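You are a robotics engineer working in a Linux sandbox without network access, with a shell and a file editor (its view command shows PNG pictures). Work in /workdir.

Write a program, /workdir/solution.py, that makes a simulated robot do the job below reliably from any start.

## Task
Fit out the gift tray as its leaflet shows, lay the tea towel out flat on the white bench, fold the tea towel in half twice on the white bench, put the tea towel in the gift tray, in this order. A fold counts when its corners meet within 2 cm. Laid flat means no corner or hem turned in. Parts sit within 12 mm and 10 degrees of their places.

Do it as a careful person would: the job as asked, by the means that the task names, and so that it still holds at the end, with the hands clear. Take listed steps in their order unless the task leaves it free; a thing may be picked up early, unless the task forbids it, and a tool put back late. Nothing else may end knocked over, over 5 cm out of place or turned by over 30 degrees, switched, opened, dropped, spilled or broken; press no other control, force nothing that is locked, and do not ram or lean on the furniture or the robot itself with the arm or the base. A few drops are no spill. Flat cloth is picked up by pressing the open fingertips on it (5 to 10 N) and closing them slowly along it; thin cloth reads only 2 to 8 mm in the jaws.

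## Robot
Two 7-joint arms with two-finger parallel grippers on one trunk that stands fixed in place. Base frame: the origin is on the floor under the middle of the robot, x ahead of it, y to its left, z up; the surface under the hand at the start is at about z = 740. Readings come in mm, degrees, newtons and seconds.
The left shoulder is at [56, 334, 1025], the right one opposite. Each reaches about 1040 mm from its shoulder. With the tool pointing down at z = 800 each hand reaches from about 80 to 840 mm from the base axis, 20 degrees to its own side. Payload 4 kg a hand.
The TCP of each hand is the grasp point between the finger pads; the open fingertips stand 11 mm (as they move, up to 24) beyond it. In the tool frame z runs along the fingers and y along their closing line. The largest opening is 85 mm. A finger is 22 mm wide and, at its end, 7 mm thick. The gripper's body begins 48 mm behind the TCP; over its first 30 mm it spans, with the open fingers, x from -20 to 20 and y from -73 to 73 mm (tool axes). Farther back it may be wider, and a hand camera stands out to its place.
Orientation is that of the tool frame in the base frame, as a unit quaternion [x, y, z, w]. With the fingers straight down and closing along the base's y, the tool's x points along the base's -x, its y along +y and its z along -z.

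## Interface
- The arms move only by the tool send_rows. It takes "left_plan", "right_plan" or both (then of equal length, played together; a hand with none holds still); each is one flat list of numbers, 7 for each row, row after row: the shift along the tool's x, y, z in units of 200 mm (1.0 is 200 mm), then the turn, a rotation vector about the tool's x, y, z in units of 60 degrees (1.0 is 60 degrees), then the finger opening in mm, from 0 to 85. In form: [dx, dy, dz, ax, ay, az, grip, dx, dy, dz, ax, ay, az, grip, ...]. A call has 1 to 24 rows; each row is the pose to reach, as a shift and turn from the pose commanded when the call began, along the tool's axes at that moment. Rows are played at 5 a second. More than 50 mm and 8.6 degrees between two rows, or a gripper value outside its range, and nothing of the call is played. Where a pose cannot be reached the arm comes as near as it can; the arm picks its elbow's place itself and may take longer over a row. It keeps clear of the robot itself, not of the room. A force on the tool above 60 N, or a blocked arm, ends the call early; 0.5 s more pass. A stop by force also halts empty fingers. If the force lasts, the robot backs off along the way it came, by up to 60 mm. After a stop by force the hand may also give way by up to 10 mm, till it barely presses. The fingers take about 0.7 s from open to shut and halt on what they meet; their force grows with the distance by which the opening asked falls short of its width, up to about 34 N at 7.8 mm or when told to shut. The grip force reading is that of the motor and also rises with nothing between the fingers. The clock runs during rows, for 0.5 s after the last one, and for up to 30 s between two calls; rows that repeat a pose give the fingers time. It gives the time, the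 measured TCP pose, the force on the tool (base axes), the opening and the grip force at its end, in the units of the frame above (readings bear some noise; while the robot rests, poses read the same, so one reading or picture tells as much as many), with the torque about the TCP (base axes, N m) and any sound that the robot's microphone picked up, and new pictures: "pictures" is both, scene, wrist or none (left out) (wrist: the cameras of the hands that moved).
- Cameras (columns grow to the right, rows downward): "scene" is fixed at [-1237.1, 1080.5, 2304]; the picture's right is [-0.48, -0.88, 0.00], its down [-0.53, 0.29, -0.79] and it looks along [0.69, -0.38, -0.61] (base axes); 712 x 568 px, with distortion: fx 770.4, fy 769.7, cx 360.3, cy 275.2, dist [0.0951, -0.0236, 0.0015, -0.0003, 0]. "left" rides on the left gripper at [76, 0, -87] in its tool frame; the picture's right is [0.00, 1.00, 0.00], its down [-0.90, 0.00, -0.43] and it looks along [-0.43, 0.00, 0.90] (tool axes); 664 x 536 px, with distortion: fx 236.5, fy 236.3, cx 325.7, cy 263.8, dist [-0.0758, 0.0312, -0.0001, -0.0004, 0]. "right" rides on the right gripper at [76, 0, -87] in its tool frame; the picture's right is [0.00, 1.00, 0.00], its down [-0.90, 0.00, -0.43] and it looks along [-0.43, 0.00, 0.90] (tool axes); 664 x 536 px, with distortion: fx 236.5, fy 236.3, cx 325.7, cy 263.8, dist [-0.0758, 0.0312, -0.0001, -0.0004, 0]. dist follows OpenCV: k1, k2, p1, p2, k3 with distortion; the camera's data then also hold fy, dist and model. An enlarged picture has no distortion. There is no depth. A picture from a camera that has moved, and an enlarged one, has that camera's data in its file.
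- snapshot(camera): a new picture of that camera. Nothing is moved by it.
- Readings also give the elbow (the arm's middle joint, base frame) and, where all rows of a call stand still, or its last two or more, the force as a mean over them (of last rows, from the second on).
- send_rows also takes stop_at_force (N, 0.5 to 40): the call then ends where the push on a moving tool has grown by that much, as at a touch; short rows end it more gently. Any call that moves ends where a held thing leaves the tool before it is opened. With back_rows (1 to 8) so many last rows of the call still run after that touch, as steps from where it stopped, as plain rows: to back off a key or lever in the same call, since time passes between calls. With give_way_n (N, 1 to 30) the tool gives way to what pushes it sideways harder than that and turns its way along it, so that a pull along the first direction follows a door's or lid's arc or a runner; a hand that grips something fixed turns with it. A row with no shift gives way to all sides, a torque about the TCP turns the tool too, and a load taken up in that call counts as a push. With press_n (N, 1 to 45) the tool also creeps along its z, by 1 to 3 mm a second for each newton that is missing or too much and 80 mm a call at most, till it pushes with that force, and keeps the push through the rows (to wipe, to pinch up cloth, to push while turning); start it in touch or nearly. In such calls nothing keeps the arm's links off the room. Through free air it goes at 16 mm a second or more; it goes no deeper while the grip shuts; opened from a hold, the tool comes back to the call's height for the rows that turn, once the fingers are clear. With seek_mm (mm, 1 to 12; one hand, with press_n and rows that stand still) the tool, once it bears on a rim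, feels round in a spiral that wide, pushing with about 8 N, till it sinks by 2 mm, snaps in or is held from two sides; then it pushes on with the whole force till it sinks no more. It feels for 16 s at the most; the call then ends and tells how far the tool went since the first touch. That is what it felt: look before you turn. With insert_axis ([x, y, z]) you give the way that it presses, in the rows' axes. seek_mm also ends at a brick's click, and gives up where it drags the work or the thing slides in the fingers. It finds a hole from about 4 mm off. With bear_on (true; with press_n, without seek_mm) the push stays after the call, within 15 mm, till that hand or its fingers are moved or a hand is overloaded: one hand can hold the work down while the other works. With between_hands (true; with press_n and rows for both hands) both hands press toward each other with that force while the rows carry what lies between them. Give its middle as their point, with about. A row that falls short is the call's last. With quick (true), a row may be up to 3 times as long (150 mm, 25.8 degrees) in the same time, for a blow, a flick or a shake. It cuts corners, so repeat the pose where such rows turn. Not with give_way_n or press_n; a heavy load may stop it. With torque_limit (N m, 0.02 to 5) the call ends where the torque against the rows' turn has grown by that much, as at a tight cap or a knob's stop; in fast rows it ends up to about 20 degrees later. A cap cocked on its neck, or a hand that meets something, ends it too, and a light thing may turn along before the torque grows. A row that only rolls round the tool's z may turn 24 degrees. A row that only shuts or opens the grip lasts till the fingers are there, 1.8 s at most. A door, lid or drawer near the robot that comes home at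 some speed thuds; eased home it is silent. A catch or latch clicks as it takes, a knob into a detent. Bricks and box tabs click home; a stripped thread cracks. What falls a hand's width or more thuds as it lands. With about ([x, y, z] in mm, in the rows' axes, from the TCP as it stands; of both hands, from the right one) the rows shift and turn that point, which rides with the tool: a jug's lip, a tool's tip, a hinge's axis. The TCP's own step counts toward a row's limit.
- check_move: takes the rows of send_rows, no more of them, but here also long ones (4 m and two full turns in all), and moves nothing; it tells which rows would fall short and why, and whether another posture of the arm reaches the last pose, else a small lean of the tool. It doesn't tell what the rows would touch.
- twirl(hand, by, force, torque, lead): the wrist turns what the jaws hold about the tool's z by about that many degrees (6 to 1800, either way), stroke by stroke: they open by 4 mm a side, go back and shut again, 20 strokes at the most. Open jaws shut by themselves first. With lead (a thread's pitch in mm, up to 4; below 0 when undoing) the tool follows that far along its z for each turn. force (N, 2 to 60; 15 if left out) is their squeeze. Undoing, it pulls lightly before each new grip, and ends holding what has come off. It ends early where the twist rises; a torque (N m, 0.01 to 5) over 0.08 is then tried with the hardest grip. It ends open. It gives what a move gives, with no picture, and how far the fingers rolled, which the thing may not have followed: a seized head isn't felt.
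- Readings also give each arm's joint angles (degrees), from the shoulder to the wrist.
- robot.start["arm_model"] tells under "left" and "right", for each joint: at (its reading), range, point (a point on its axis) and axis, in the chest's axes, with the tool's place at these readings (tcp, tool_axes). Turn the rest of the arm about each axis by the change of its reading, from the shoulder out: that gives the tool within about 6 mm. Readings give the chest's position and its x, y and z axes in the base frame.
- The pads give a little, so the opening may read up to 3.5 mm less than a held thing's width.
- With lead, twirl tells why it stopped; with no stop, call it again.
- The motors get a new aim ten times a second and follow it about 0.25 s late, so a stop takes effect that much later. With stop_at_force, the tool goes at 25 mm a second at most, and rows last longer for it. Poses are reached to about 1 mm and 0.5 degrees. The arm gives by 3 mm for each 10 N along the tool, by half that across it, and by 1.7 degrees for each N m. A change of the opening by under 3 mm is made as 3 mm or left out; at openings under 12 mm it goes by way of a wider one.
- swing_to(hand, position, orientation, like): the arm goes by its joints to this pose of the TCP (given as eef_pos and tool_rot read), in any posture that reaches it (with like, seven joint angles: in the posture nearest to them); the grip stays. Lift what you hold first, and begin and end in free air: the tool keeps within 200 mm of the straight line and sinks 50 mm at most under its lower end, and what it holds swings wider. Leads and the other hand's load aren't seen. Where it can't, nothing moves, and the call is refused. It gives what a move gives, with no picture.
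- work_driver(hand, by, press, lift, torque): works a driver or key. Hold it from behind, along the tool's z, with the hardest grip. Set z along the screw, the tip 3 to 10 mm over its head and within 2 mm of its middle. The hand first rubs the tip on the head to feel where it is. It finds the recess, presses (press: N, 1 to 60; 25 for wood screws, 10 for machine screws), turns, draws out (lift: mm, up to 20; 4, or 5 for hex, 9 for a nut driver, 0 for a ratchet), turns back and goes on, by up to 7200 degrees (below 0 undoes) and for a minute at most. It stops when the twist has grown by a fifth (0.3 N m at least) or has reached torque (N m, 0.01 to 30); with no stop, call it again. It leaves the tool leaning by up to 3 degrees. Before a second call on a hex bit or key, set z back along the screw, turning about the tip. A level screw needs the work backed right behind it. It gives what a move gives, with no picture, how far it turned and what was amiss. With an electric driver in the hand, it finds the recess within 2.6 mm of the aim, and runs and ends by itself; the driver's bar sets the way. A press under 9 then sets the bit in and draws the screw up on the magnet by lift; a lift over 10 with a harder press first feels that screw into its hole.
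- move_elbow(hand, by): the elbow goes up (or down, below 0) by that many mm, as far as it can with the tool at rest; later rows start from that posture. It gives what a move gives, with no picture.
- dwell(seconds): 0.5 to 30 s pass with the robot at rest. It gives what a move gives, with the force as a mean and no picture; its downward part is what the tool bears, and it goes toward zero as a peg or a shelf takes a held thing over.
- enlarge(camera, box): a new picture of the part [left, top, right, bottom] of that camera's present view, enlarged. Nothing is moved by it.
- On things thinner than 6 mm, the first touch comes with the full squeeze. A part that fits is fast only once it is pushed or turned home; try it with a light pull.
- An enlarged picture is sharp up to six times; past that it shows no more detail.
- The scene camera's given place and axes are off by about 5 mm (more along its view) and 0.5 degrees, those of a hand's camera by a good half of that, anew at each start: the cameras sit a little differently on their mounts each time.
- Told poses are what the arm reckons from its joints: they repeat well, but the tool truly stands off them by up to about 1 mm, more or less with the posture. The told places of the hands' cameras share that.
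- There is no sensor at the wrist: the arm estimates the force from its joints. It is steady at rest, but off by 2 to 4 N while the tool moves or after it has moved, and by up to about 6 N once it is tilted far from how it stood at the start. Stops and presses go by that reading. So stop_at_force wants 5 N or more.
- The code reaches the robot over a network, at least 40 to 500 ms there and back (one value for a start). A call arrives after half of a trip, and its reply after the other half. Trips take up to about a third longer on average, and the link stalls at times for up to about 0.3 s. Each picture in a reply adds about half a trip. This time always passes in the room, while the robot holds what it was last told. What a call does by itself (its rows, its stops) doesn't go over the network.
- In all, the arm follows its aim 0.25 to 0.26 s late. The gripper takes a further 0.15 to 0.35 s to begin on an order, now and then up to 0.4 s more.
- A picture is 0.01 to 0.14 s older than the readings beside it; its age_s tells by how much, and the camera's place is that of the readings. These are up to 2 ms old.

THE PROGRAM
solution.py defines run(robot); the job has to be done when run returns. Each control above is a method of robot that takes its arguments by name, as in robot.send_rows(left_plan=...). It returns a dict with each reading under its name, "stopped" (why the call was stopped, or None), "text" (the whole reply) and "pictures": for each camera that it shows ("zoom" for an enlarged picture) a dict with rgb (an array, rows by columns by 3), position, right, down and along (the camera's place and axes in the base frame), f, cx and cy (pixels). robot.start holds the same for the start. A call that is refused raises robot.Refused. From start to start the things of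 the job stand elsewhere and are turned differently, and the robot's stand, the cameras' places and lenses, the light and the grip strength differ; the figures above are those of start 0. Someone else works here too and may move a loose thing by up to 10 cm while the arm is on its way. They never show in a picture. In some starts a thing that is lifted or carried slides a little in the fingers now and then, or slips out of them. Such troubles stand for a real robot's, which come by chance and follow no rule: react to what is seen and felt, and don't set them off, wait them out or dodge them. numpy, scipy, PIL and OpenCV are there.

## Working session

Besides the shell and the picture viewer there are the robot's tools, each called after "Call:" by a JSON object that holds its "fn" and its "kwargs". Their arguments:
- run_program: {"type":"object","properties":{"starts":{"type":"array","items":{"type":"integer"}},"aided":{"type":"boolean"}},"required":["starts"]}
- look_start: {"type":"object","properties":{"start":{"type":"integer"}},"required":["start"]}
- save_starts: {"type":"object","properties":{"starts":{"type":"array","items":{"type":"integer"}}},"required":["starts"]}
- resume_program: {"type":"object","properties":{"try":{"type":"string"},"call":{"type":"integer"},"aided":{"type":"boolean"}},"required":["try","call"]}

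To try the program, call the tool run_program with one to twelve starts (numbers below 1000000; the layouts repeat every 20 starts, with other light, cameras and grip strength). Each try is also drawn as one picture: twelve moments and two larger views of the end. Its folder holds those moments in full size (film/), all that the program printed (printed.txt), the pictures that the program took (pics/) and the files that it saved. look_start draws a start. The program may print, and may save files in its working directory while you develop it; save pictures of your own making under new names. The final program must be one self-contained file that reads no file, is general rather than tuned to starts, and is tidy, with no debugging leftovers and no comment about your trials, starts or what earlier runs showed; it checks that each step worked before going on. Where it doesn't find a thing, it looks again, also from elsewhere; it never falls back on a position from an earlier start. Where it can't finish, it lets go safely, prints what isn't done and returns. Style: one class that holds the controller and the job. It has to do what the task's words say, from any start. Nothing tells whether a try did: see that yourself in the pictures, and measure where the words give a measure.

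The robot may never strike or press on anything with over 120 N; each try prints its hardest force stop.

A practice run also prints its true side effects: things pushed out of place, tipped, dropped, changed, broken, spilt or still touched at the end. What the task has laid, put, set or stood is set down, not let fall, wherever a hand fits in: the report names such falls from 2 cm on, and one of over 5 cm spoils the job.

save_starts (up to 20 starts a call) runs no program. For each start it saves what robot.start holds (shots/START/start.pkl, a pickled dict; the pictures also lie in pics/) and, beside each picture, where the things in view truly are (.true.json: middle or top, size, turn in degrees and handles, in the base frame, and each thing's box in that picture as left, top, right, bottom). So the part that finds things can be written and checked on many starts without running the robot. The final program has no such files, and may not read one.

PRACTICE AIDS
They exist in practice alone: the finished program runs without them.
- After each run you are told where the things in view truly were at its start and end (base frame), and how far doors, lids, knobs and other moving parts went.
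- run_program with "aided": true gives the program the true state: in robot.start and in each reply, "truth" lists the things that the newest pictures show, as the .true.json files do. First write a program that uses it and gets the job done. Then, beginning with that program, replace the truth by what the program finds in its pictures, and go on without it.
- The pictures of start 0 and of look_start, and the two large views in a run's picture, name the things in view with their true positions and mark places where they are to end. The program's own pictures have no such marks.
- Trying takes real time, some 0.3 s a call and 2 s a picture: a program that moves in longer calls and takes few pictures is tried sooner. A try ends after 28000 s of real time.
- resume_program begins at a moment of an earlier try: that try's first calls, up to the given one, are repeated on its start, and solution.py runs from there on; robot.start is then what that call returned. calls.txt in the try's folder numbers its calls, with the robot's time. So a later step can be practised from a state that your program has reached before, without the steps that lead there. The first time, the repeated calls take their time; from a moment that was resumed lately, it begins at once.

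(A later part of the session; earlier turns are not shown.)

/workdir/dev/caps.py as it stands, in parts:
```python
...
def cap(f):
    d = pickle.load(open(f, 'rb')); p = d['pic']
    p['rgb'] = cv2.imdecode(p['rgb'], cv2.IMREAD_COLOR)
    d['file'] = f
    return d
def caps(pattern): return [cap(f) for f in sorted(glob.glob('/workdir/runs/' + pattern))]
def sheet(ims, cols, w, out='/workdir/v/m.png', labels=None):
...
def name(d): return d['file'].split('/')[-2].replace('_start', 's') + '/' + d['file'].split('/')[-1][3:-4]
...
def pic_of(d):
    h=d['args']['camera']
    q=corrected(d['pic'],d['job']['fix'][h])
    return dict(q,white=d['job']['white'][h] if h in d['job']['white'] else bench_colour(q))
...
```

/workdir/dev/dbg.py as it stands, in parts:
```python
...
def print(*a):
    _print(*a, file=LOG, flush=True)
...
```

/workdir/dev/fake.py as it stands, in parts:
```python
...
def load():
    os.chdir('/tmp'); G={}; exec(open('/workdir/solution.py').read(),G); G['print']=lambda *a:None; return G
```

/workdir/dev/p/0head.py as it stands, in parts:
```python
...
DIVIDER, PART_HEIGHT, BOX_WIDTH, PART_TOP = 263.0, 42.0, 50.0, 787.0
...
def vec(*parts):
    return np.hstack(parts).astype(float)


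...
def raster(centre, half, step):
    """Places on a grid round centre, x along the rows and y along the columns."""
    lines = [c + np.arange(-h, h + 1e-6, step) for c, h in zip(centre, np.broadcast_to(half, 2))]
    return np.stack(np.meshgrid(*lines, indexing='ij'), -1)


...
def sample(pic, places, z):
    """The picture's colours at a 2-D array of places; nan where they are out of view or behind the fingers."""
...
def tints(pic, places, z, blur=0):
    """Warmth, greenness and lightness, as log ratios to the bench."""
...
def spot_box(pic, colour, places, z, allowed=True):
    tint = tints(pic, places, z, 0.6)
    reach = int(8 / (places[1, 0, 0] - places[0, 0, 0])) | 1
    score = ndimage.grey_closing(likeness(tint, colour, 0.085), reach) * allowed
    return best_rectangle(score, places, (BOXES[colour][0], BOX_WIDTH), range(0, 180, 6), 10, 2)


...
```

```bash
cd /workdir; cat runs/060_start142/log.txt | cut -c1-220 | tail -60; ls runs/060_start142 | head -20; echo; cat runs/060_start155/log.txt | cut -c1-220 | tail -50
```

```text
      STROKE smooth l[328,399]+[1,18] r[320,48]+[8,-22]
#521 t1245 lookl [307,401] a-1 ['388/40', '405/23'] n[1,10] m15 | 0.92 [[43,415,1],[43,-15,1],[346,29,1],[356,394,2]] [430,365,313,306,490,515]
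#525   pinch l [328,337] y173 l3 z-0 w2.8>2.8 r [326,65] y176 l0 z0 w2.8>2.5
      LAY 1
      stretch 268 -> 277
#539 t1292 lookl [307,414] a-1 ['372/56', '418/10'] n[-2,20] m15 | 0.89 [[42,428,1],[54,2,1],[342,95,2],[355,422,1]] [426,327,313,302,448,516]
      STROKE smooth l[333,408]+[1,11] r[325,84]+[8,-56]
#546 t1309 lookl [307,389] a-4 ['365/63', '395/33'] n[5,8] m15 | 0.89 [[72,405,1],[58,-16,1],[351,39,1],[378,371,2]] [421,333,307,298,460,502]
#550   pinch l [56,45] y194 l8 z0 w2.8>2.8
#560 t1353  low l z1450 err [-25,-18,2] [48,16,-433]
#567 t1365  low l z1450 err [-29,-22,1] [48,16,-434]
#574 t1378  low l z1450 err [-20,-13,2] [50,13,-434]
#577   grab L421 w1.2
#586 t1409  low r z1524 err [3,-5,2] [-56,47,-495]
#589   grab L484 w1.5
      stretch 475 -> 500
#600 t1445 lookr [304,469] a32 ['454/14', '112/316']  m11 | 0.63 [[333,199,1],[84,516,86],[221,379,1],[72,24,1]] [411,385,314,211,212,499]
#604   pinch r [295,221] y214 l13 z2 w2.5>2.5
      LAY -1
      stretch 381 -> 382
#617 t1489 lookl [251,410] a2 ['415/13', '381/47'] n[121,65] m10 | 0.75 [[63,-7,5],[91,394,19],[243,425,4],[272,3,1]] [402,423,209,155,468,431]
#621   pinch l [227,377] y183 l1 z-1 w2.8>2.8 r [248,71] y183 l0 z-0 w2.0>2.0
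      LAY 1
      stretch 300 -> 301
#634 t1534 lookl [308,424] a-2 ['382/46', '426/5'] n[1,1] m15 | 0.94 [[30,18,1],[41,447,1],[354,433,1],[320,27,5]] [429,407,290,313,526,504]
      STROKE smooth l[332,420]+[1,13] r[320,73]+[7,-43]
#641 t1552 lookl [308,426] a-3 ['383/45', '426/4'] n[0,1] m15 | 0.95 [[30,14,1],[47,442,1],[359,422,2],[323,20,4]] [428,403,293,312,524,504]
   #645 stopped: in row 6 (right hand): the held thing left the tool
#646   pinch l [335,361] y173 l4 z-0 w3.2>2.8 r [326,104] y177 l0 z-0 w0.5>0.0
#650   pinch r [324,97] y178 l0 z-0 w2.5>2.5
      LAY 1
      stretch 259 -> 268
#664 t1614 lookl [309,423] a0 ['378/50', '426/5'] n[1,-1] m15 | 0.94 [[25,18,1],[24,448,1],[333,436,1],[298,41,19]] [430,396,274,309,519,490]
      STROKE smooth l[314,423]+[1,22] r[315,69]+[1,-39]
#671 t1633 lookl [309,424] a-1 ['391/37', '426/5'] n[-1,1] m15 | 0.96 [[26,11,1],[29,438,1],[343,434,1],[302,22,15]] [427,414,276,314,528,497]
      STROKE smooth l[323,422]+[1,11] r[315,66]+[8,-37]
#678 t1649 lookl [308,416] a-2 ['406/22', '419/9'] n[1,16] m15 | 0.94 [[29,1,1],[43,427,1],[353,410,1],[312,14,32]] [426,399,284,310,521,493]
      STROKE smooth l[333,401]+[1,15] r[309,30]+[23,-19]
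#685 t1667 lookl [312,388] a0 ['385/43', '387/41'] n[2,24] m13 | 0.91 [[67,-14,1],[68,396,1],[377,391,1],[349,-5,6]] [410,397,282,309,510,489]
#689   pinch l [357,329] y177 l11 z1 w2.5>2.0 r [347,68] y164 l7 z1 w2.5>2.5
      LAY 1
      stretch 255 -> 256
#702 t1709 lookl [307,420] a-0 ['396/32', '426/4'] n[5,22] m15 | 0.93 [[31,14,1],[35,445,1],[340,439,7],[311,50,32]] [431,390,284,305,525,482]
      STROKE smooth l[323,428]+[1,9] r[306,53]+[25,-34]
#709 t1727 lookl [305,420] a3 ['427/11', '410/18'] n[6,13] m15 | 0.96 [[59,-11,1],[37,417,1],[345,439,4],[347,24,10]] [428,415,290,308,533,500]
      STROKE smooth l[59,405]+[-12,11] r[69,31]+[-9,-18]
#716 t1744 lookl [305,413] a4 ['417/11', '398/30'] n[3,7] m15 | 0.95 [[54,-17,7],[23,402,1],[334,432,4],[344,25,10]] [420,407,293,312,529,495]
#720   pinch l [59,64] y184 l10 z0 w2.8>2.8
#730 t1790  low l z1450 err [0,-19,19] [-11,52,-432]
#733   grab L402 w2.0
#745 t1824  low r z1490 err [11,-34,12] [41,37,-459]
#752 t1838  low r z1490 err [15,-47,13] [38,41,-461]
#759 t1851  low r z1490 err [16,-48,14] [36,41,-461]
#762 t1859 !! the hanging tea towel's lowest corner wasn't gripped
#773 t1891 lookl [169,186] a25 []  m3 | 0.19 [[61,299,10],[262,177,10],[215,194,40],[224,222,5]] [235,45,180,58,188,59]
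#777   pinch l [87,261] y188 l11 z1 w3.5>3.5
#790 t1934  low l z1494 err [-2,-6,1] [15,52,-447]
#793   grab L436 w2.5
#805 t1972  low r z1465 err [-14,6,16] [-42,26,-466]
TIME UP
calls.txt
cap001_searchtray.pkl
cap002_survey.pkl
cap003_survey.pkl
cap004_survey.pkl
cap005_survey.pkl
cap006_survey.pkl
cap007_survey.pkl
cap008_survey.pkl
cap009_viewtray.pkl
cap010_finddivider.pkl
cap011_finddivider.pkl
cap012_fitindivider.pkl
cap013_viewtray.pkl
cap014_findbox.pkl
cap015_measurebox.pkl
cap016_measurebox.pkl
cap017_fitinbox.pkl
cap018_viewtray.pkl
cap019_findbox.pkl

      [div [480  91 845] y-91 t0]
      [leaflet [695 398 873] y-100 t0]
      [div [481  91 793] y-90 t0]
      [div [481  91 784] y-90 t0]
      [div [480  91 768] y-90 t1]
      [div [481  91 765] y-90 t1]
      [pink [536 282 841] y89 t2]
      [pink [537 123 841] y88 t2]
      [pink [535 123 819] y89 t1]
      [pink [536 122 778] y88 t2]
      [pink [557 126 778] y89 t2]
      [pink [557 126 765] y91 t0]
      [blue [443 283 837] y-90 t1]
      [blue [442 124 839] y-90 t0]
      [blue [441 123 817] y-90 t0]
      [blue [442 124 776] y-90 t0]
      [blue [465 125 777] y-90 t0]
      [blue [465 125 765] y-90 t0]
      [yellow [410 213 763] y-168 t90]
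   #99 stopped: in row 21 (left hand): the held thing left the tool
      [yellow [409 210 763] y-100 t90]
      [yellow [470  -3 767] y68 t90]
   #116 stopped: in row 11 (left hand): the held thing left the tool
      [yellow [481 -48 844] y92 t91]
      [yellow [481 -56 831] y90 t149]
      [yellow [481 -56 774] y89 t149]
   #133 stopped: in row 6 (left hand): the force on the tool changed by as much as was asked
      [yellow [480 -37 765] y88 t180]
      [yellow [481 -46 841] y89 t180]
      [yellow [482 -58 828] y90 t122]
      [yellow [481 -59 774] y90 t122]
   #150 stopped: in row 6 (left hand): the force on the tool changed by as much as was asked
      [yellow [481 -41 767] y90 t90]
Traceback (most recent call last):
  File "solution.py", line 1712, in run
    try: j.work()
         ~~~~~~^^
  File "solution.py", line 1516, in work
    self.fit_out()
    ~~~~~~~~~~~~^^
  File "solution.py", line 1497, in fit_out
    self.fit_in_box(colour)
    ~~~~~~~~~~~~~~~^^^^^^^^
  File "solution.py", line 926, in fit_in_box
    raise Stuck(f"the {colour} box isn't at its place")
<run_path>.Stuck: the yellow box isn't at its place
```

```bash
cd /workdir; grep -n "\[tray\|\[yellow\|\[pink\|\[blue\|\[div\|FLAT\|STOWED\|FOLD\|DONE\|!!" runs/060_start142/log.txt | cut -c1-200 | tail -50; sed -n 25,60p runs/060_start142/log.txt | cut -c1-200; sed -n 95,200p runs/060_start155/calls.txt | cut -c1-150
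```

```text
1:      [div [379  39 848] y-90 t0]
2:      [div [380  41 797] y-90 t0]
3:      [div [380  41 781] y-90 t0]
4:      [div [380  40 765] y-90 t0]
5:      [pink [433 232 835] y-90 t1]
6:      [pink [433  72 835] y-90 t1]
7:      [pink [433  74 812] y-90 t2]
8:      [pink [433  72 773] y-90 t1]
9:      [pink [454  74 772] y-90 t1]
10:      [pink [454  74 765] y-90 t0]
11:      [blue [338  72 835] y90 t0]
12:      [blue [340  72 814] y90 t0]
13:      [blue [340  72 774] y90 t0]
14:      [blue [362  74 774] y90 t0]
15:      [blue [362  74 765] y90 t0]
16:      [yellow [355 173 839] y-90 t0]
17:      [yellow [289  73 840] y-90 t1]
18:      [yellow [290  74 818] y-90 t1]
19:      [yellow [290  74 778] y-90 t0]
20:      [yellow [287  74 779] y-90 t1]
21:      [yellow [287  74 765] y-90 t0]
38:FLAT t433 foot [ -2.  381.8] 0.99
45:FOLD1 t497 true [-2,6] [-6,5]
51:FOLD2 #235 t541 back 18 worst 13 stack [[0,11],[0,13],[1,1]] z [1,1,2,7] top 18
54:STOWED #247 t565 worst 39 stack [[-4,9],[0,10],[14,-27]] z [5,5,6,9] top 28 excess [9,7] lack [-17,31]
55:#247 t565 !! the folded tea towel's corners don't meet
75:FLAT t818 foot [ -2.  381.8] 0.99
82:FOLD1 t885 true [-2,6] [-8,10]
88:FOLD2 #388 t928 back 0 worst 17 stack [[2,16],[3,16],[-1,0]] z [1,1,3,9] top 21
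91:STOWED #399 t952 worst 16 stack [[-1,13],[-1,14],[-6,2]] z [6,5,6,16] top 24 excess [2,5] lack [-1,11]
92:DONE t952
93:#399 t952 !! once more
113:      [div [353  33 765] y-85 t0]
114:      [pink [425  74 765] y-85 t0]
115:      [blue [332  65 765] y95 t0]
116:      [yellow [251  57 765] y-85 t0]
117:      [tray [359 -37 755] y-85 t0]
174:#762 t1859 !! the hanging tea towel's lowest corner wasn't gripped
#134   grab L345 w1.2
#143 t305  low r z1524 err [2,0,2] [-32,-66,-493]
#146   grab L480 w2.0
      stretch 470 -> 495
#157 t336 lookr [244,509] a-5 ['115/313', '417/11']  m8 | 0.54 [[261,200,1],[61,546,58],[294,361,1],[12,37,9]] [403,429,297,302,164,513]
#161   pinch r [226,221] y214 l8 z1 w2.5>2.5
      LAY -1
      stretch 340 -> 357
#177 t388 lookl [291,414] a0 ['411/17', '321/107'] n[5,83] m13 | 0.81 [[62,6,1],[20,410,3],[322,417,1],[251,1,1]] [406,422,189,302,486,469]
#181   pinch l [301,374] y176 l0 z-1 w2.8>2.8 r [245,46] y157 l7 z1 w2.8>2.8
      LAY 1
      stretch 327 -> 336
#195 t433 lookl [310,438] a-1 ['429/1', '427/3'] n[2,2] m15 | 0.99 [[30,28,5],[29,458,1],[342,463,3],[342,32,1]] [430,431,312,313,535,528]
FLAT t433 foot [ -2.  381.8] 0.99
      STROKE bring_in_reach l[313,203]+[0,-24] r[75,199]+[0,-24]
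   #200 short right [255. 279. 867.] for [ 420. -340. 1024.] [74. 54.  4. 54. -3. 72. 19.]
#203 t454 lookl [311,430] a-1 ['421/7', '421/7'] n[1,2] m15 | 0.99 [[26,14,3],[32,438,1],[344,440,3],[340,15,1]] [424,425,314,312,531,523]
#207   pinch l [323,226] y178 l0 z-1 w2.8>2.8 r [49,222] y178 l2 z-0 w2.8>2.8
      stretch 275 -> 284
#218 t497 lookl [314,216] a-1 ['211/217', '213/215']  m7 | 0.51 [[10,329,1],[16,324,3],[327,316,7],[325,322,1]] [8,8,315,311,317,309]
FOLD1 t497 true [-2,6] [-6,5]
   #224 short right [346. 225. 778.] for [347. 228. 791.] [ 47.  63. -37.  63.  37.  65.   5.]
   #224 short left [350. 429. 786.] for [351. 430. 792.] [-46.  36. -16. 124. -11.  32. -47.]
#224   pinch r [166,120] y268 l0 z-1 w3.5>3.5 l [169,317] y268 l17 z2 w3.5>3.5
#225 TRIAL 9 tip [169,317] drawn [14,22] laps [1,4] true [272,276] [-2,7] [-6,6] w 3.5>3.5 r 3.5
      OPENED worst 13 stack [[0,11],[0,13],[1,1]] z [1,1,2,7] top 20
FOLD2 #235 t541 back 18 worst 13 stack [[0,11],[0,13],[1,1]] z [1,1,2,7] top 18
      REGRIP w 5.2 2.8
      LIFTED w 2.5 2.5 worst 49 stack [[1,6],[5,6],[19,19]] z [81,81,83,123] top 250
STOWED #247 t565 worst 39 stack [[-4,9],[0,10],[14,-27]] z [5,5,6,9] top 28 excess [9,7] lack [-17,31]
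#247 t565 !! the folded tea towel's corners don't meet
#255   pinch l [191,-160] y268 l0 z2 w2.0>2.0
#268 t620  low l z1388 err [23,14,11] [17,42,-360]
#275 t635  low l z1388 err [-5,-7,2] [-5,25,-361]
#278   grab L344 w1.5
#287 t664  low r z1524 err [-1,3,1] [32,-22,-490]
95 192.3 s enlarge
96 194.3 s send_rows
97 197.0 s send_rows
98 198.8 s send_rows
99 203.5 s send_rows
100 205.9 s send_rows
101 207.4 s send_rows
102 207.5 s enlarge
103 212.1 s send_rows
104 212.3 s snapshot
105 214.7 s send_rows
106 214.8 s enlarge
107 218.0 s send_rows
108 218.2 s snapshot
109 220.8 s send_rows
110 221.0 s enlarge
111 222.5 s send_rows
112 222.7 s enlarge
113 224.6 s send_rows
114 227.3 s send_rows
115 229.2 s send_rows
116 231.9 s send_rows
117 234.4 s send_rows
118 239.4 s send_rows
119 239.5 s snapshot
120 242.0 s send_rows
121 242.1 s enlarge
122 245.3 s send_rows
123 245.5 s snapshot
124 248.7 s send_rows
125 248.8 s enlarge
126 250.4 s send_rows
127 250.6 s enlarge
128 252.5 s send_rows
129 255.2 s send_rows
130 257.4 s send_rows
131 259.2 s send_rows
132 261.7 s send_rows
133 265.2 s send_rows
134 267.4 s send_rows
135 272.4 s send_rows
136 272.6 s snapshot
137 275.0 s send_rows
138 275.2 s enlarge
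139 278.4 s send_rows
140 278.5 s snapshot
141 282.1 s send_rows
142 282.3 s enlarge
143 283.9 s send_rows
144 284.0 s enlarge
145 286.0 s send_rows
146 288.7 s send_rows
147 290.5 s send_rows
148 292.2 s send_rows
149 294.6 s send_rows
150 298.0 s send_rows
151 300.1 s send_rows
152 304.9 s send_rows
153 305.1 s snapshot
154 307.5 s send_rows
155 307.7 s enlarge
156 311.0 s send_rows
157 311.2 s snapshot
158 315.0 s send_rows
159 315.1 s enlarge
160 318.9 s send_rows
161 319.1 s enlarge
162 323.1 s send_rows
163 325.7 s send_rows
164 327.3 s send_rows
165 329.8 s send_rows
166 334.8 s send_rows
167 335.0 s snapshot
168 337.4 s send_rows
169 337.5 s enlarge
170 340.9 s send_rows
171 341.0 s snapshot
172 344.9 s send_rows
173 345.0 s enlarge
174 348.8 s send_rows
175 348.9 s enlarge
176 351.0 s send_rows
177 353.6 s send_rows
178 355.3 s send_rows
179 357.7 s send_rows
180 362.9 s send_rows
181 363.1 s snapshot
182 365.5 s send_rows
183 365.7 s enlarge
184 368.9 s send_rows
185 369.0 s snapshot
186 373.0 s send_rows
187 373.1 s enlarge
188 376.9 s send_rows
189 377.1 s enlarge
190 381.1 s send_rows
191 383.8 s send_rows
192 385.6 s send_rows
193 388.1 s send_rows
194 392.9 s send_rows
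195 393.1 s snapshot
196 395.5 s send_rows
197 395.7 s enlarge
198 399.0 s send_rows
199 399.1 s snapshot
200 402.8 s send_rows
```

```bash
cd /workdir; sed -n 92,125p runs/060_start142/log.txt | cut -c1-200; ls runs/060_start155 | tr '\n' ' '; cat dev/lk.py
```

```text
DONE t952
#399 t952 !! once more
#407   pinch l [186,-164] y269 l0 z2 w7.5>6.0
#426 t1009  low l z1270 err [-5,0,2] [16,-11,-248]
#429   grab L235 w1.5
#438 t1039  low r z1524 err [7,-7,3] [-49,-10,-485]
#441   grab L469 w2.0
      stretch 458 -> 499
#454 t1074 lookr [212,513] a-4 ['280/148', '104/324']  m6 | 0.48 [[60,552,57],[252,209,7],[33,36,3],[246,387,5]] [396,410,254,279,519,178]
#458   pinch r [218,230] y214 l8 z1 w3.2>3.2
      LAY -1
      stretch 334 -> 351
#470 t1112 fetch () -> None
#476 t1131 lookl [232,413] a-2 ['408/20', '198/230']  m10 | 0.66 [[59,420,1],[58,9,5],[236,2,1],[253,416,5]] [411,414,194,178,453,451]
#480   pinch l [230,371] y176 l0 z-1 w3.2>2.8 r [215,72] y176 l1 z-0 w2.8>2.8
      LAY 1
      stretch 290 -> 291
#493 t1178 lookl [304,407] a5 ['369/59', '412/16'] n[5,30] m15 | 0.88 [[19,416,1],[80,-1,1],[354,72,1],[328,407,1]] [421,336,309,283,480,477]
      STROKE smooth l[309,396]+[8,40] r[332,62]+[1,-30]
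#500 t1195 lookl [308,402] a3 ['396/32', '408/20'] n[-2,35] m15 | 0.9 [[26,414,1],[80,-1,1],[356,53,1],[341,421,2]] [418,368,315,281,489,496]
      STROKE smooth l[48,401]+[-1,16] r[87,15]+[-45,-18]
      [div [353  33 765] y-85 t0]
      [pink [425  74 765] y-85 t0]
      [blue [332  65 765] y95 t0]
      [yellow [251  57 765] y-85 t0]
      [tray [359 -37 755] y-85 t0]
#507 t1212 lookl [308,415] a0 ['393/35', '417/11'] n[-1,5] m15 | 0.94 [[27,427,1],[37,-8,1],[343,55,1],[341,421,2]] [435,366,314,312,488,525]
      STROKE smooth l[322,408]+[1,19] r[320,63]+[1,-27]
#514 t1229 lookl [308,408] a-1 ['399/29', '412/16'] n[-1,8] m15 | 0.93 [[35,422,1],[37,-9,1],[342,40,1],[349,411,2]] [431,371,314,308,490,523]
      STROKE smooth l[328,399]+[1,18] r[320,48]+[8,-22]
#521 t1245 lookl [307,401] a-1 ['388/40', '405/23'] n[1,10] m15 | 0.92 [[43,415,1],[43,-15,1],[346,29,1],[356,394,2]] [430,365,313,306,490,515]
#525   pinch l [328,337] y173 l3 z-0 w2.8>2.8 r [326,65] y176 l0 z0 w2.8>2.5
      LAY 1
      stretch 268 -> 277
calls.txt cap001_searchtray.pkl cap002_survey.pkl cap003_survey.pkl cap004_survey.pkl cap005_survey.pkl cap006_survey.pkl cap007_survey.pkl cap008_survey.pkl cap009_viewtray.pkl cap010_finddivider.pkl cap011_finddivider.pkl cap012_fitindivider.pkl cap013_viewtray.pkl cap014_findbox.pkl cap015_measurebox.pkl cap016_measurebox.pkl cap017_fitinbox.pkl cap018_viewtray.pkl cap019_findbox.pkl cap020_measurebox.pkl cap021_measurebox.pkl cap022_fitinbox.pkl cap023_viewtray.pkl cap024_findbox.pkl cap025_measurebox.pkl cap026_measurebox.pkl cap027_viewtray.pkl cap028_findbox.pkl cap029_measurebox.pkl cap030_findbox.pkl cap031_measurebox.pkl cap032_measurebox.pkl cap033_findbox.pkl cap034_measurebox.pkl cap035_findbox.pkl cap036_measurebox.pkl cap037_measurebox.pkl cap038_findbox.pkl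 cap039_measurebox.pkl cap040_findbox.pkl cap041_measurebox.pkl cap042_measurebox.pkl cap043_findbox.pkl cap044_measurebox.pkl cap045_findbox.pkl cap046_measurebox.pkl cap047_measurebox.pkl cap048_findbox.pkl cap049_measurebox.pkl cap050_findbox.pkl cap051_measurebox.pkl cap052_measurebox.pkl cap053_findbox.pkl cap054_measurebox.pkl cap055_findbox.pkl cap056_measurebox.pkl cap057_measurebox.pkl cap058_findbox.pkl cap059_measurebox.pkl cap060_findbox.pkl cap061_measurebox.pkl cap062_measurebox.pkl cap063_findbox.pkl cap064_measurebox.pkl cap065_findbox.pkl cap066_measurebox.pkl cap067_measurebox.pkl cap068_findbox.pkl cap069_measurebox.pkl cap070_findbox.pkl cap071_measurebox.pkl cap072_measurebox.pkl cap073_findbox.pkl cap074_measurebox.pkl cap075_findbox.pkl cap076_measurebox.pkl cap077_measurebox.pkl cap078_findbox.pkl cap079_measurebox.pkl cap080_findbox.pkl cap081_measurebox.pkl cap082_measurebox.pkl film film.png log.txt pics printed.txt solution.py import sys
from caps import *
ims=[];lab=[]
D=sum([caps(p+'/cap*look*') for p in sys.argv[1].split(',')],[])
if len(sys.argv)>2: D=eval('D'+sys.argv[2]) if sys.argv[2][0]=='[' else [d for d in D if d['call'] in eval(sys.argv[2])]
cols=int(sys.argv[3]) if len(sys.argv)>3 else 5
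for d in D:
    q=pic_of(d); j=d['job']; P=raster((j["edge"]+210,j["side"]+300),(210,298),1.5)
    cl,st,mk=towel_in(q,P,P[...,0]<j["edge"]+np.polyval(j["foot"] if j["foot"][1]!=290 else (0,400),np.clip(P[...,1]-j["side"],20,370))+4); im=ortho(q,P,743).copy()
    def px(p): return tuple(int(v) for v in np.round((p-P[0,0])/1.5)[::-1])
    if len(cl):
        m=np.zeros(P.shape[:2],bool); m[tuple(np.round((cl-P[0,0])/1.5).astype(int).T)]=1; im[m&~ndimage.binary_erosion(m)]=(255,0,0)
    for c in d['truth']['tea towel']['own_corners']: cv2.circle(im,px(vec(c[:2])),4,(0,120,255),1)
    fc=tips(cl,st) if len(cl) else []; fc=[c for c in fc if c[0][0]<j['edge']+370]
    for i,c in enumerate(fc[:4]):
        cv2.line(im,px(c[0]),px(c[0]+36*heading(c[1])),(0,200,0) if i==0 else (255,160,0),2); cv2.line(im,px(c[0]),px(c[0]+18*heading(c[2])),(0,200,0) if i==0 else (255,160,0),2)
    ims.append(im[::-1,::-1]); lab.append(name(d)[3:].split('/')[0]+' #%d '%d['call']+' '.join('%d'%flaw(cl,p) for p in st[:2] if extent(p)>380))
sheet(ims[:30],cols,1600//cols,labels=lab)
```

```bash
cd /workdir/dev; cat caps.py | head -40; cat > /tmp/v.py <<'E'
from caps import *
D=caps('060_start155/cap*measurebox*')
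D=[d for d in D if d['call']>90][:14]
ims=[];lab=[]
for d in D:
    q=pic_of(d); ims.append(q['rgb']); t=d['truth'].get('yellow box') or [v for k,v in d['truth'].items() if 'yellow' in k][0]
    lab.append('#%d'%d['call']); print(d['call'], {k:v for k,v in t.items() if k!='box'})
sheet(ims,5,320,labels=lab)
E
PYTHONPATH=. python3 /tmp/v.py
```

```text
import pickle, glob, cv2, numpy as np
def cap(f):
    d = pickle.load(open(f, 'rb')); p = d['pic']
    p['rgb'] = cv2.imdecode(p['rgb'], cv2.IMREAD_COLOR)
    d['file'] = f
    return d
def caps(pattern): return [cap(f) for f in sorted(glob.glob('/workdir/runs/' + pattern))]
def sheet(ims, cols, w, out='/workdir/v/m.png', labels=None):
    h = int(max(w * im.shape[0] / im.shape[1] for im in ims)); tiles = []
    for i, im in enumerate(ims):
        if im.dtype != np.uint8: im = np.clip(im, 0, 255).astype(np.uint8)
        if im.ndim == 2: im = np.dstack([im] * 3)
        t = np.zeros((h, w, 3), np.uint8); r = cv2.resize(im[..., ::-1], (w, int(w * im.shape[0] / im.shape[1])), interpolation=cv2.INTER_AREA); t[:r.shape[0]] = r
        if labels: cv2.putText(t, str(labels[i]), (3, 13), 0, 0.45, (0, 0, 255), 1)
        tiles.append(t)
    while len(tiles) % cols: tiles.append(tiles[0] * 0)
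    cv2.imwrite(out, np.vstack([np.hstack(tiles[i:i + cols]) for i in range(0, len(tiles), cols)]))
def name(d): return d['file'].split('/')[-2].replace('_start', 's') + '/' + d['file'].split('/')[-1][3:-4]
exec(open('/workdir/dev/p/0head.py').read())
np.set_printoptions(precision=1,suppress=True,linewidth=250)
def pic_of(d):
    h=d['args']['camera']
    q=corrected(d['pic'],d['job']['fix'][h])
    return dict(q,white=d['job']['white'][h] if h in d['job']['white'] else bench_colour(q))
def ortho(q,P,z):
    uv=project(q,lift(P,z)).astype(np.float32); return cv2.remap(q['rgb'],uv[...,0],uv[...,1],1)Traceback (most recent call last):
  File "/tmp/v.py", line 1, in <module>
    from caps import *
  File "/workdir/dev/caps.py", line 1, in <module>
    import pickle, glob, cv2, numpy as np
ModuleNotFoundError: No module named 'cv2'
```

```bash
cd /workdir/dev; echo $PYTHONPATH; cp /tmp/v.py t90.py; python3 t90.py | cut -c1-330
```

```text
93 {'name': 'yellow peg box', 'centre': [518.0, 745.0, 767.0], 'size': [50.0, 65.0, 42.0], 'yaw': -90.0, 'tilt': 0, 'foot_top_z': [746.0, 788.0]}
95 {'name': 'yellow peg box', 'centre': [518.0, 745.0, 767.0], 'size': [50.0, 65.0, 42.0], 'yaw': -90.0, 'tilt': 0, 'foot_top_z': [746.0, 788.0]}
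106 {'name': 'yellow peg box', 'centre': [410.0, 213.0, 763.0], 'size': [50.0, 65.0, 42.0], 'yaw': -164.0, 'tilt': 90, 'foot_top_z': [738.0, 788.0]}
110 {'name': 'yellow peg box', 'centre': [410.0, 213.0, 763.0], 'size': [50.0, 65.0, 42.0], 'yaw': -164.0, 'tilt': 90, 'foot_top_z': [738.0, 788.0]}
112 {'name': 'yellow peg box', 'centre': [410.0, 213.0, 763.0], 'size': [50.0, 65.0, 42.0], 'yaw': -164.0, 'tilt': 90, 'foot_top_z': [738.0, 788.0]}
121 {'name': 'yellow peg box', 'centre': [470.0, -3.0, 767.0], 'size': [50.0, 65.0, 42.0], 'yaw': 68.0, 'tilt': 90, 'foot_top_z': [742.0, 792.0]}
125 {'name': 'yellow peg box', 'centre': [470.0, -3.0, 767.0], 'size': [50.0, 65.0, 42.0], 'yaw': 68.0, 'tilt': 90, 'foot_top_z': [742.0, 792.0]}
127 {'name': 'yellow peg box', 'centre': [470.0, -3.0, 767.0], 'size': [50.0, 65.0, 42.0], 'yaw': 68.0, 'tilt': 90, 'foot_top_z': [742.0, 792.0]}
138 {'name': 'yellow peg box', 'centre': [480.0, -37.0, 765.0], 'size': [50.0, 65.0, 42.0], 'yaw': 88.0, 'tilt': 180, 'foot_top_z': [744.0, 786.0]}
142 {'name': 'yellow peg box', 'centre': [480.0, -37.0, 765.0], 'size': [50.0, 65.0, 42.0], 'yaw': 88.0, 'tilt': 180, 'foot_top_z': [744.0, 786.0]}
144 {'name': 'yellow peg box', 'centre': [480.0, -37.0, 765.0], 'size': [50.0, 65.0, 42.0], 'yaw': 88.0, 'tilt': 180, 'foot_top_z': [744.0, 786.0]}
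155 {'name': 'yellow peg box', 'centre': [481.0, -41.0, 767.0], 'size': [50.0, 65.0, 42.0], 'yaw': 90.0, 'tilt': 90, 'foot_top_z': [742.0, 792.0]}
159 {'name': 'yellow peg box', 'centre': [481.0, -41.0, 767.0], 'size': [50.0, 65.0, 42.0], 'yaw': 90.0, 'tilt': 90, 'foot_top_z': [742.0, 792.0]}
161 {'name': 'yellow peg box', 'centre': [481.0, -41.0, 767.0], 'size': [50.0, 65.0, 42.0], 'yaw': 90.0, 'tilt': 90, 'foot_top_z': [742.0, 792.0]}
```

```bash
cd /workdir; tail -5 runs/060_start155/printed.txt | cut -c1-600; grep -rl "broken" runs/*/printed.txt runs/*/calls.txt 2>/dev/null | head; grep -c "held thing left" runs/0[3-6]*/log.txt | grep -v ":0" | wc -l; grep -B1 "held thing left" runs/0[3-6]*/log.txt | grep "\[\(pink\|blue\|yellow\|div\)" | cut -c1-120; python3 - <<'E'
import pickle,glob
d=pickle.load(open(sorted(glob.glob('/workdir/runs/060_start155/cap0[0-9]*.pkl'))[30],'rb'))
print(d['truth'].keys())
d=pickle.load(open(sorted(glob.glob('/workdir/runs/060_start155/cap0[0-9]*.pkl'))[0],'rb'))
print(d['truth'].keys())
E
```

```text
96
runs/037_start31/log.txt-      [div [500 560 751] y93 t119]
runs/037_start39/log.txt-      [pink [310 606 776] y-158 t26]
runs/039_start57/log.txt-      [div [446 315 743] y-84 t87]
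runs/040_start16/log.txt-      [yellow [343 168 765] y-77 t90]
runs/043_start1/log.txt-      [pink [232 636 766] y-3 t6]
runs/043_start5/log.txt-      [blue [571 646 767] y-172 t0]
runs/043_start5/log.txt-      [yellow [497 635 767] y-89 t0]
runs/043_start5/log.txt-      [yellow [501 639 767] y-101 t0]
runs/046_start10/log.txt-      [blue [543 735 766] y145 t7]
runs/046_start10/log.txt-      [blue [343  73 765] y89 t0]
runs/046_start13/log.txt-      [pink [345 594 767] y62 t0]
runs/046_start14/log.txt-      [blue [388  84 761] y-90 t0]
runs/046_start14/log.txt-      [yellow [391 533 777] y-103 t0]
runs/048_start1/log.txt-      [pink [249 621 767] y12 t0]
runs/048_start1/log.txt-      [blue [424 422 765] y94 t90]
runs/048_start13/log.txt-      [pink [343 595 767] y60 t0]
runs/048_start14/log.txt-      [pink [275 631 767] y-122 t0]
runs/049_start13/log.txt-      [pink [325 595 767] y56 t0]
runs/049_start13/log.txt-      [yellow [339 -23 765] y-90 t0]
runs/051_start3/log.txt-      [div [390 654 767] y-90 t0]
runs/052_start61/log.txt-      [pink [436  38 761] y-90 t0]
runs/052_start68/log.txt-      [blue [390 -32 765] y90 t0]
runs/052_start77/log.txt-      [pink [366 594 767] y31 t0]
runs/052_start77/log.txt-      [pink [385 574 772] y43 t6]
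runs/053_start80/log.txt-      [div [432  60 760] y-90 t20]
runs/053_start80/log.txt-      [div [441  77 742] y-59 t90]
runs/053_start83/log.txt-      [pink [251 719 767] y-69 t0]
runs/053_start83/log.txt-      [blue [555 780 766] y10 t12]
runs/053_start92/log.txt-      [yellow [415 568 767] y98 t0]
runs/053_start97/log.txt-      [blue [394 -33 769] y-110 t90]
runs/056_start61/log.txt-      [pink [227 639 766] y-1 t6]
runs/056_start73/log.txt-      [div [431   4 902] y92 t135]
runs/056_start73/log.txt-      [blue [506 553 772] y-73 t12]
runs/057_start45/log.txt-      [blue [441 502 761] y-89 t0]
runs/057_start59/log.txt-      [yellow [414 694 767] y-90 t0]
runs/057_start59/log.txt-      [pink [456  83 765] y-89 t0]
runs/057_start59/log.txt-      [blue [371 162 761] y90 t0]
runs/058_start105/log.txt-      [yellow [418 342 761] y-92 t0]
runs/058_start111/log.txt-      [blue [463  22 765] y-90 t0]
runs/058_start116/log.txt-      [pink [509  72 765] y90 t0]
runs/059_start125/log.txt-      [pink [535 377 763] y-85 t3]
runs/059_start125/log.txt-      [pink [535 129 761] y-89 t0]
runs/059_start135/log.txt-      [blue [447 338 774] y-92 t17]
runs/060_start148/log.txt-      [pink [455 456 765] y92 t90]
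runs/060_start148/log.txt-      [pink [429  39 765] y-141 t90]
runs/060_start148/log.txt-      [yellow [336 -24 765] y-90 t0]
runs/060_start155/log.txt-      [yellow [410 213 763] y-168 t90]
runs/060_start155/log.txt-      [yellow [470  -3 767] y68 t90]
dict_keys(['purple card divider', 'pink notelet box', 'blue seal box', 'yellow peg box', 'tea towel', 'gift tray', 'gift set leaflet', 'gift parts board'])
dict_keys(['purple card divider', 'pink notelet box', 'blue seal box', 'yellow peg box', 'tea towel', 'gift tray', 'gift set leaflet', 'gift parts board'])
```

View /workdir/v/m.png

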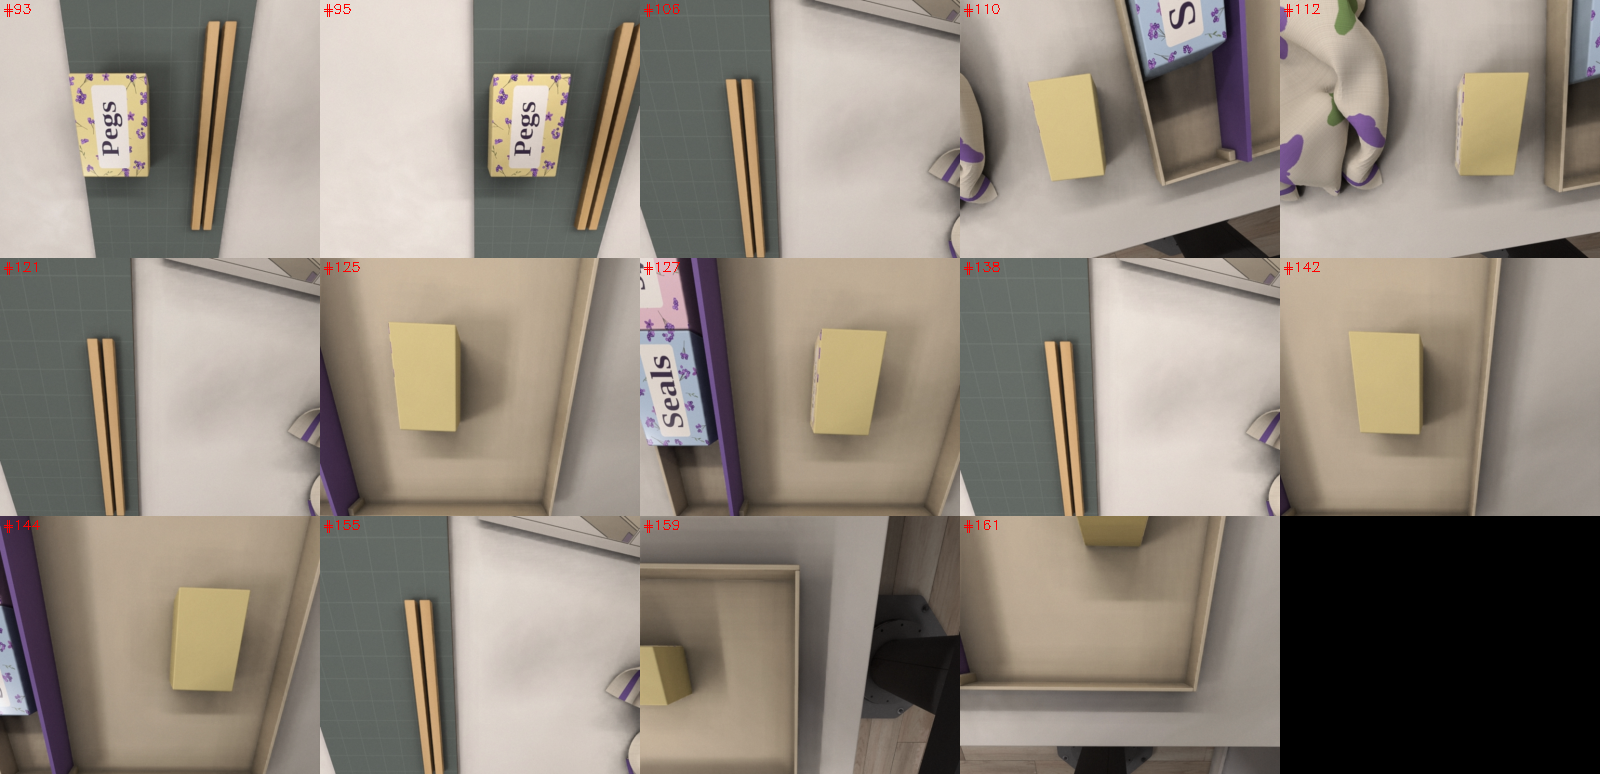

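```bash
cd /workdir/dev; cat > t90.py <<'E'
from caps import *
D=caps('060_start155/cap*box*')
D=[d for d in D if 135<d['call']<200]
for d in D:
    q=pic_of(d); t=d['truth']['yellow peg box']; c=vec(t['centre'][:2]); j=d['job']
    f=lambda p,z: np.nanmedian(tints(q,raster(p,12,2),z).reshape(-1,3),0)
    P=raster(c,250,3)
    s=spot_box(q,'yellow',P,PART_TOP)
    np.set_printoptions(precision=3)
    print(d['call'],name(d)[-10:],'box',f(c,790),'floor',f(c+(-90,0),744),f(c+(90,0),744),'spot %.2f'%s[0],s[1]-c,s[2])
E
python3 t90.py 2>&1 | grep -v Warn | cut -c1-250
```

```text
  f=lambda p,z: np.nanmedian(tints(q,raster(p,12,2),z).reshape(-1,3),0)
136 38_findbox box [nan nan nan] floor [nan nan nan] [nan nan nan] spot 0.30 [-88. 221.] 0.0
138 measurebox box [nan nan nan] floor [nan nan nan] [nan nan nan] spot 0.00 [-250. -250.] 0.0
140 40_findbox box [ 0.369  0.129 -0.161] floor [ 0.15   0.022 -0.216] [ 0.146  0.022 -0.149] spot 0.39 [-1.  2.] 0.0
142 measurebox box [ 0.346  0.121 -0.115] floor [ 0.145  0.022 -0.197] [ 0.138  0.023 -0.083] spot 0.60 [-1. -1.] 0.0
144 measurebox box [ 0.357  0.124 -0.181] floor [ 0.152  0.028 -0.266] [ 0.142  0.022 -0.142] spot 0.54 [-1.  2.] 0.0
153 43_findbox box [nan nan nan] floor [nan nan nan] [nan nan nan] spot 0.34 [-91. 224.] 0.0
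155 measurebox box [nan nan nan] floor [nan nan nan] [nan nan nan] spot 0.00 [-250. -250.] 0.0
157 45_findbox box [ 0.372  0.131 -0.154] floor [ 0.161  0.032 -0.243] [ 0.144  0.022 -0.134] spot 0.35 [-103.  -19.] 90.0
159 measurebox box [nan nan nan] floor [ 0.166  0.032 -0.296] [nan nan nan] spot 0.36 [-100.  -37.] 0.0
161 measurebox box [nan nan nan] floor [ 0.144  0.022 -0.182] [nan nan nan] spot 0.35 [-106.  -31.] 90.0
167 48_findbox box [nan nan nan] floor [nan nan nan] [nan nan nan] spot 0.35 [-91. 224.] 0.0
169 measurebox box [nan nan nan] floor [nan nan nan] [nan nan nan] spot 0.00 [-250. -250.] 0.0
171 50_findbox box [ 0.37   0.131 -0.193] floor [ 0.166  0.024 -0.289] [ 0.144  0.022 -0.188] spot 0.34 [-100.  -19.] 90.0
173 measurebox box [nan nan nan] floor [ 0.166  0.03  -0.374] [nan nan nan] spot 0.40 [-100.  -37.] 0.0
175 measurebox box [nan nan nan] floor [ 0.141  0.023 -0.288] [nan nan nan] spot 0.32 [-106.  -31.] 90.0
181 53_findbox box [nan nan nan] floor [nan nan nan] [nan nan nan] spot 0.33 [-91. 224.] 0.0
183 measurebox box [nan nan nan] floor [nan nan nan] [nan nan nan] spot 0.00 [-250. -250.] 0.0
185 55_findbox box [ 0.369  0.127 -0.178] floor [ 0.163  0.027 -0.271] [ 0.144  0.022 -0.161] spot 0.34 [-103.  -19.] 90.0
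187 measurebox box [nan nan nan] floor [ 0.165  0.033 -0.292] [nan nan nan] spot 0.36 [-103.  -37.] 0.0
189 measurebox box [nan nan nan] floor [ 0.146  0.022 -0.196] [nan nan nan] spot 0.34 [-97. -37.] 0.0
195 58_findbox box [nan nan nan] floor [nan nan nan] [nan nan nan] spot 0.32 [-91. 224.] 0.0
197 measurebox box [nan nan nan] floor [nan nan nan] [nan nan nan] spot 0.00 [-250. -250.] 0.0
199 60_findbox box [ 0.364  0.131 -0.108] floor [ 0.158  0.029 -0.2  ] [ 0.146  0.024 -0.098] spot 0.36 [-100.  -19.] 90.0
```

```bash
cd /workdir/dev; cat > t90.py <<'E'
import caps as C
from caps import *
import glob, warnings; warnings.simplefilter('ignore')
from multiprocessing import Pool
old=C.likeness
def new(tint,name,spread):
    return old(tint,name,spread)*np.nan_to_num(np.clip((tint[...,1]-0.028)/0.025,0,1))
def f(fn):
    d=cap(fn)
    if 'yellow peg box' not in d['truth']: return
    q=pic_of(d); t=d['truth']['yellow peg box']; c=vec(t['centre'][:2])
    if not np.isfinite(sample(q,raster(c,35,35),787)).all(): return
    if 'viewtray' in fn and np.linalg.norm(c-d['job']['tray'])>160: return
    if np.linalg.norm(c-q['position'][:2])>400: return
    out=[]
    for L in (old,new):
        C.likeness=L
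        s=C.spot_box(q,'yellow',raster(c,150 if 'find' in fn else 90,3),PART_TOP)
        out+=[s[0],np.linalg.norm(s[1]-c)]
    return fn,out
F=[f for p in ('findbox','measurebox','viewtray') for f in sorted(glob.glob('/workdir/runs/0[56]*/cap*%s.pkl'%p))[::3]]
print(len(F))
with Pool(8) as P: R=[r for r in P.map(f,F) if r]
for p in ('findbox','measurebox','viewtray'):
    A=np.array([o for n,o in R if p in n])
    np.set_printoptions(precision=2)
    print(p,len(A),'old',np.percentile(A[:,0],(0,2,10,50)),(A[:,1]>15).sum(),'new',np.percentile(A[:,2],(0,2,10,50)),(A[:,3]>15).sum())
    for n,o in R:
        if p in n and (o[2]<0.3 or o[3]>15): print('  ',n[14:],np.round(o,2))
E
nproc; time python3 t90.py 2>&1 | cut -c1-200 | head -60
```

```text
2
599
findbox 103 old [0.35 0.36 0.45 0.66] 4 new [0.35 0.36 0.49 0.59] 1
   058_start105/cap028_findbox.pkl [ 0.57 21.21  0.57 21.21]
measurebox 52 old [0.38 0.45 0.54 0.77] 0 new [0.5  0.52 0.58 0.73] 0
viewtray 166 old [0.67 0.7  0.73 0.79] 0 new [0.62 0.64 0.66 0.72] 0
real	0m7.187s
user	0m13.935s
sys	0m0.147s
```

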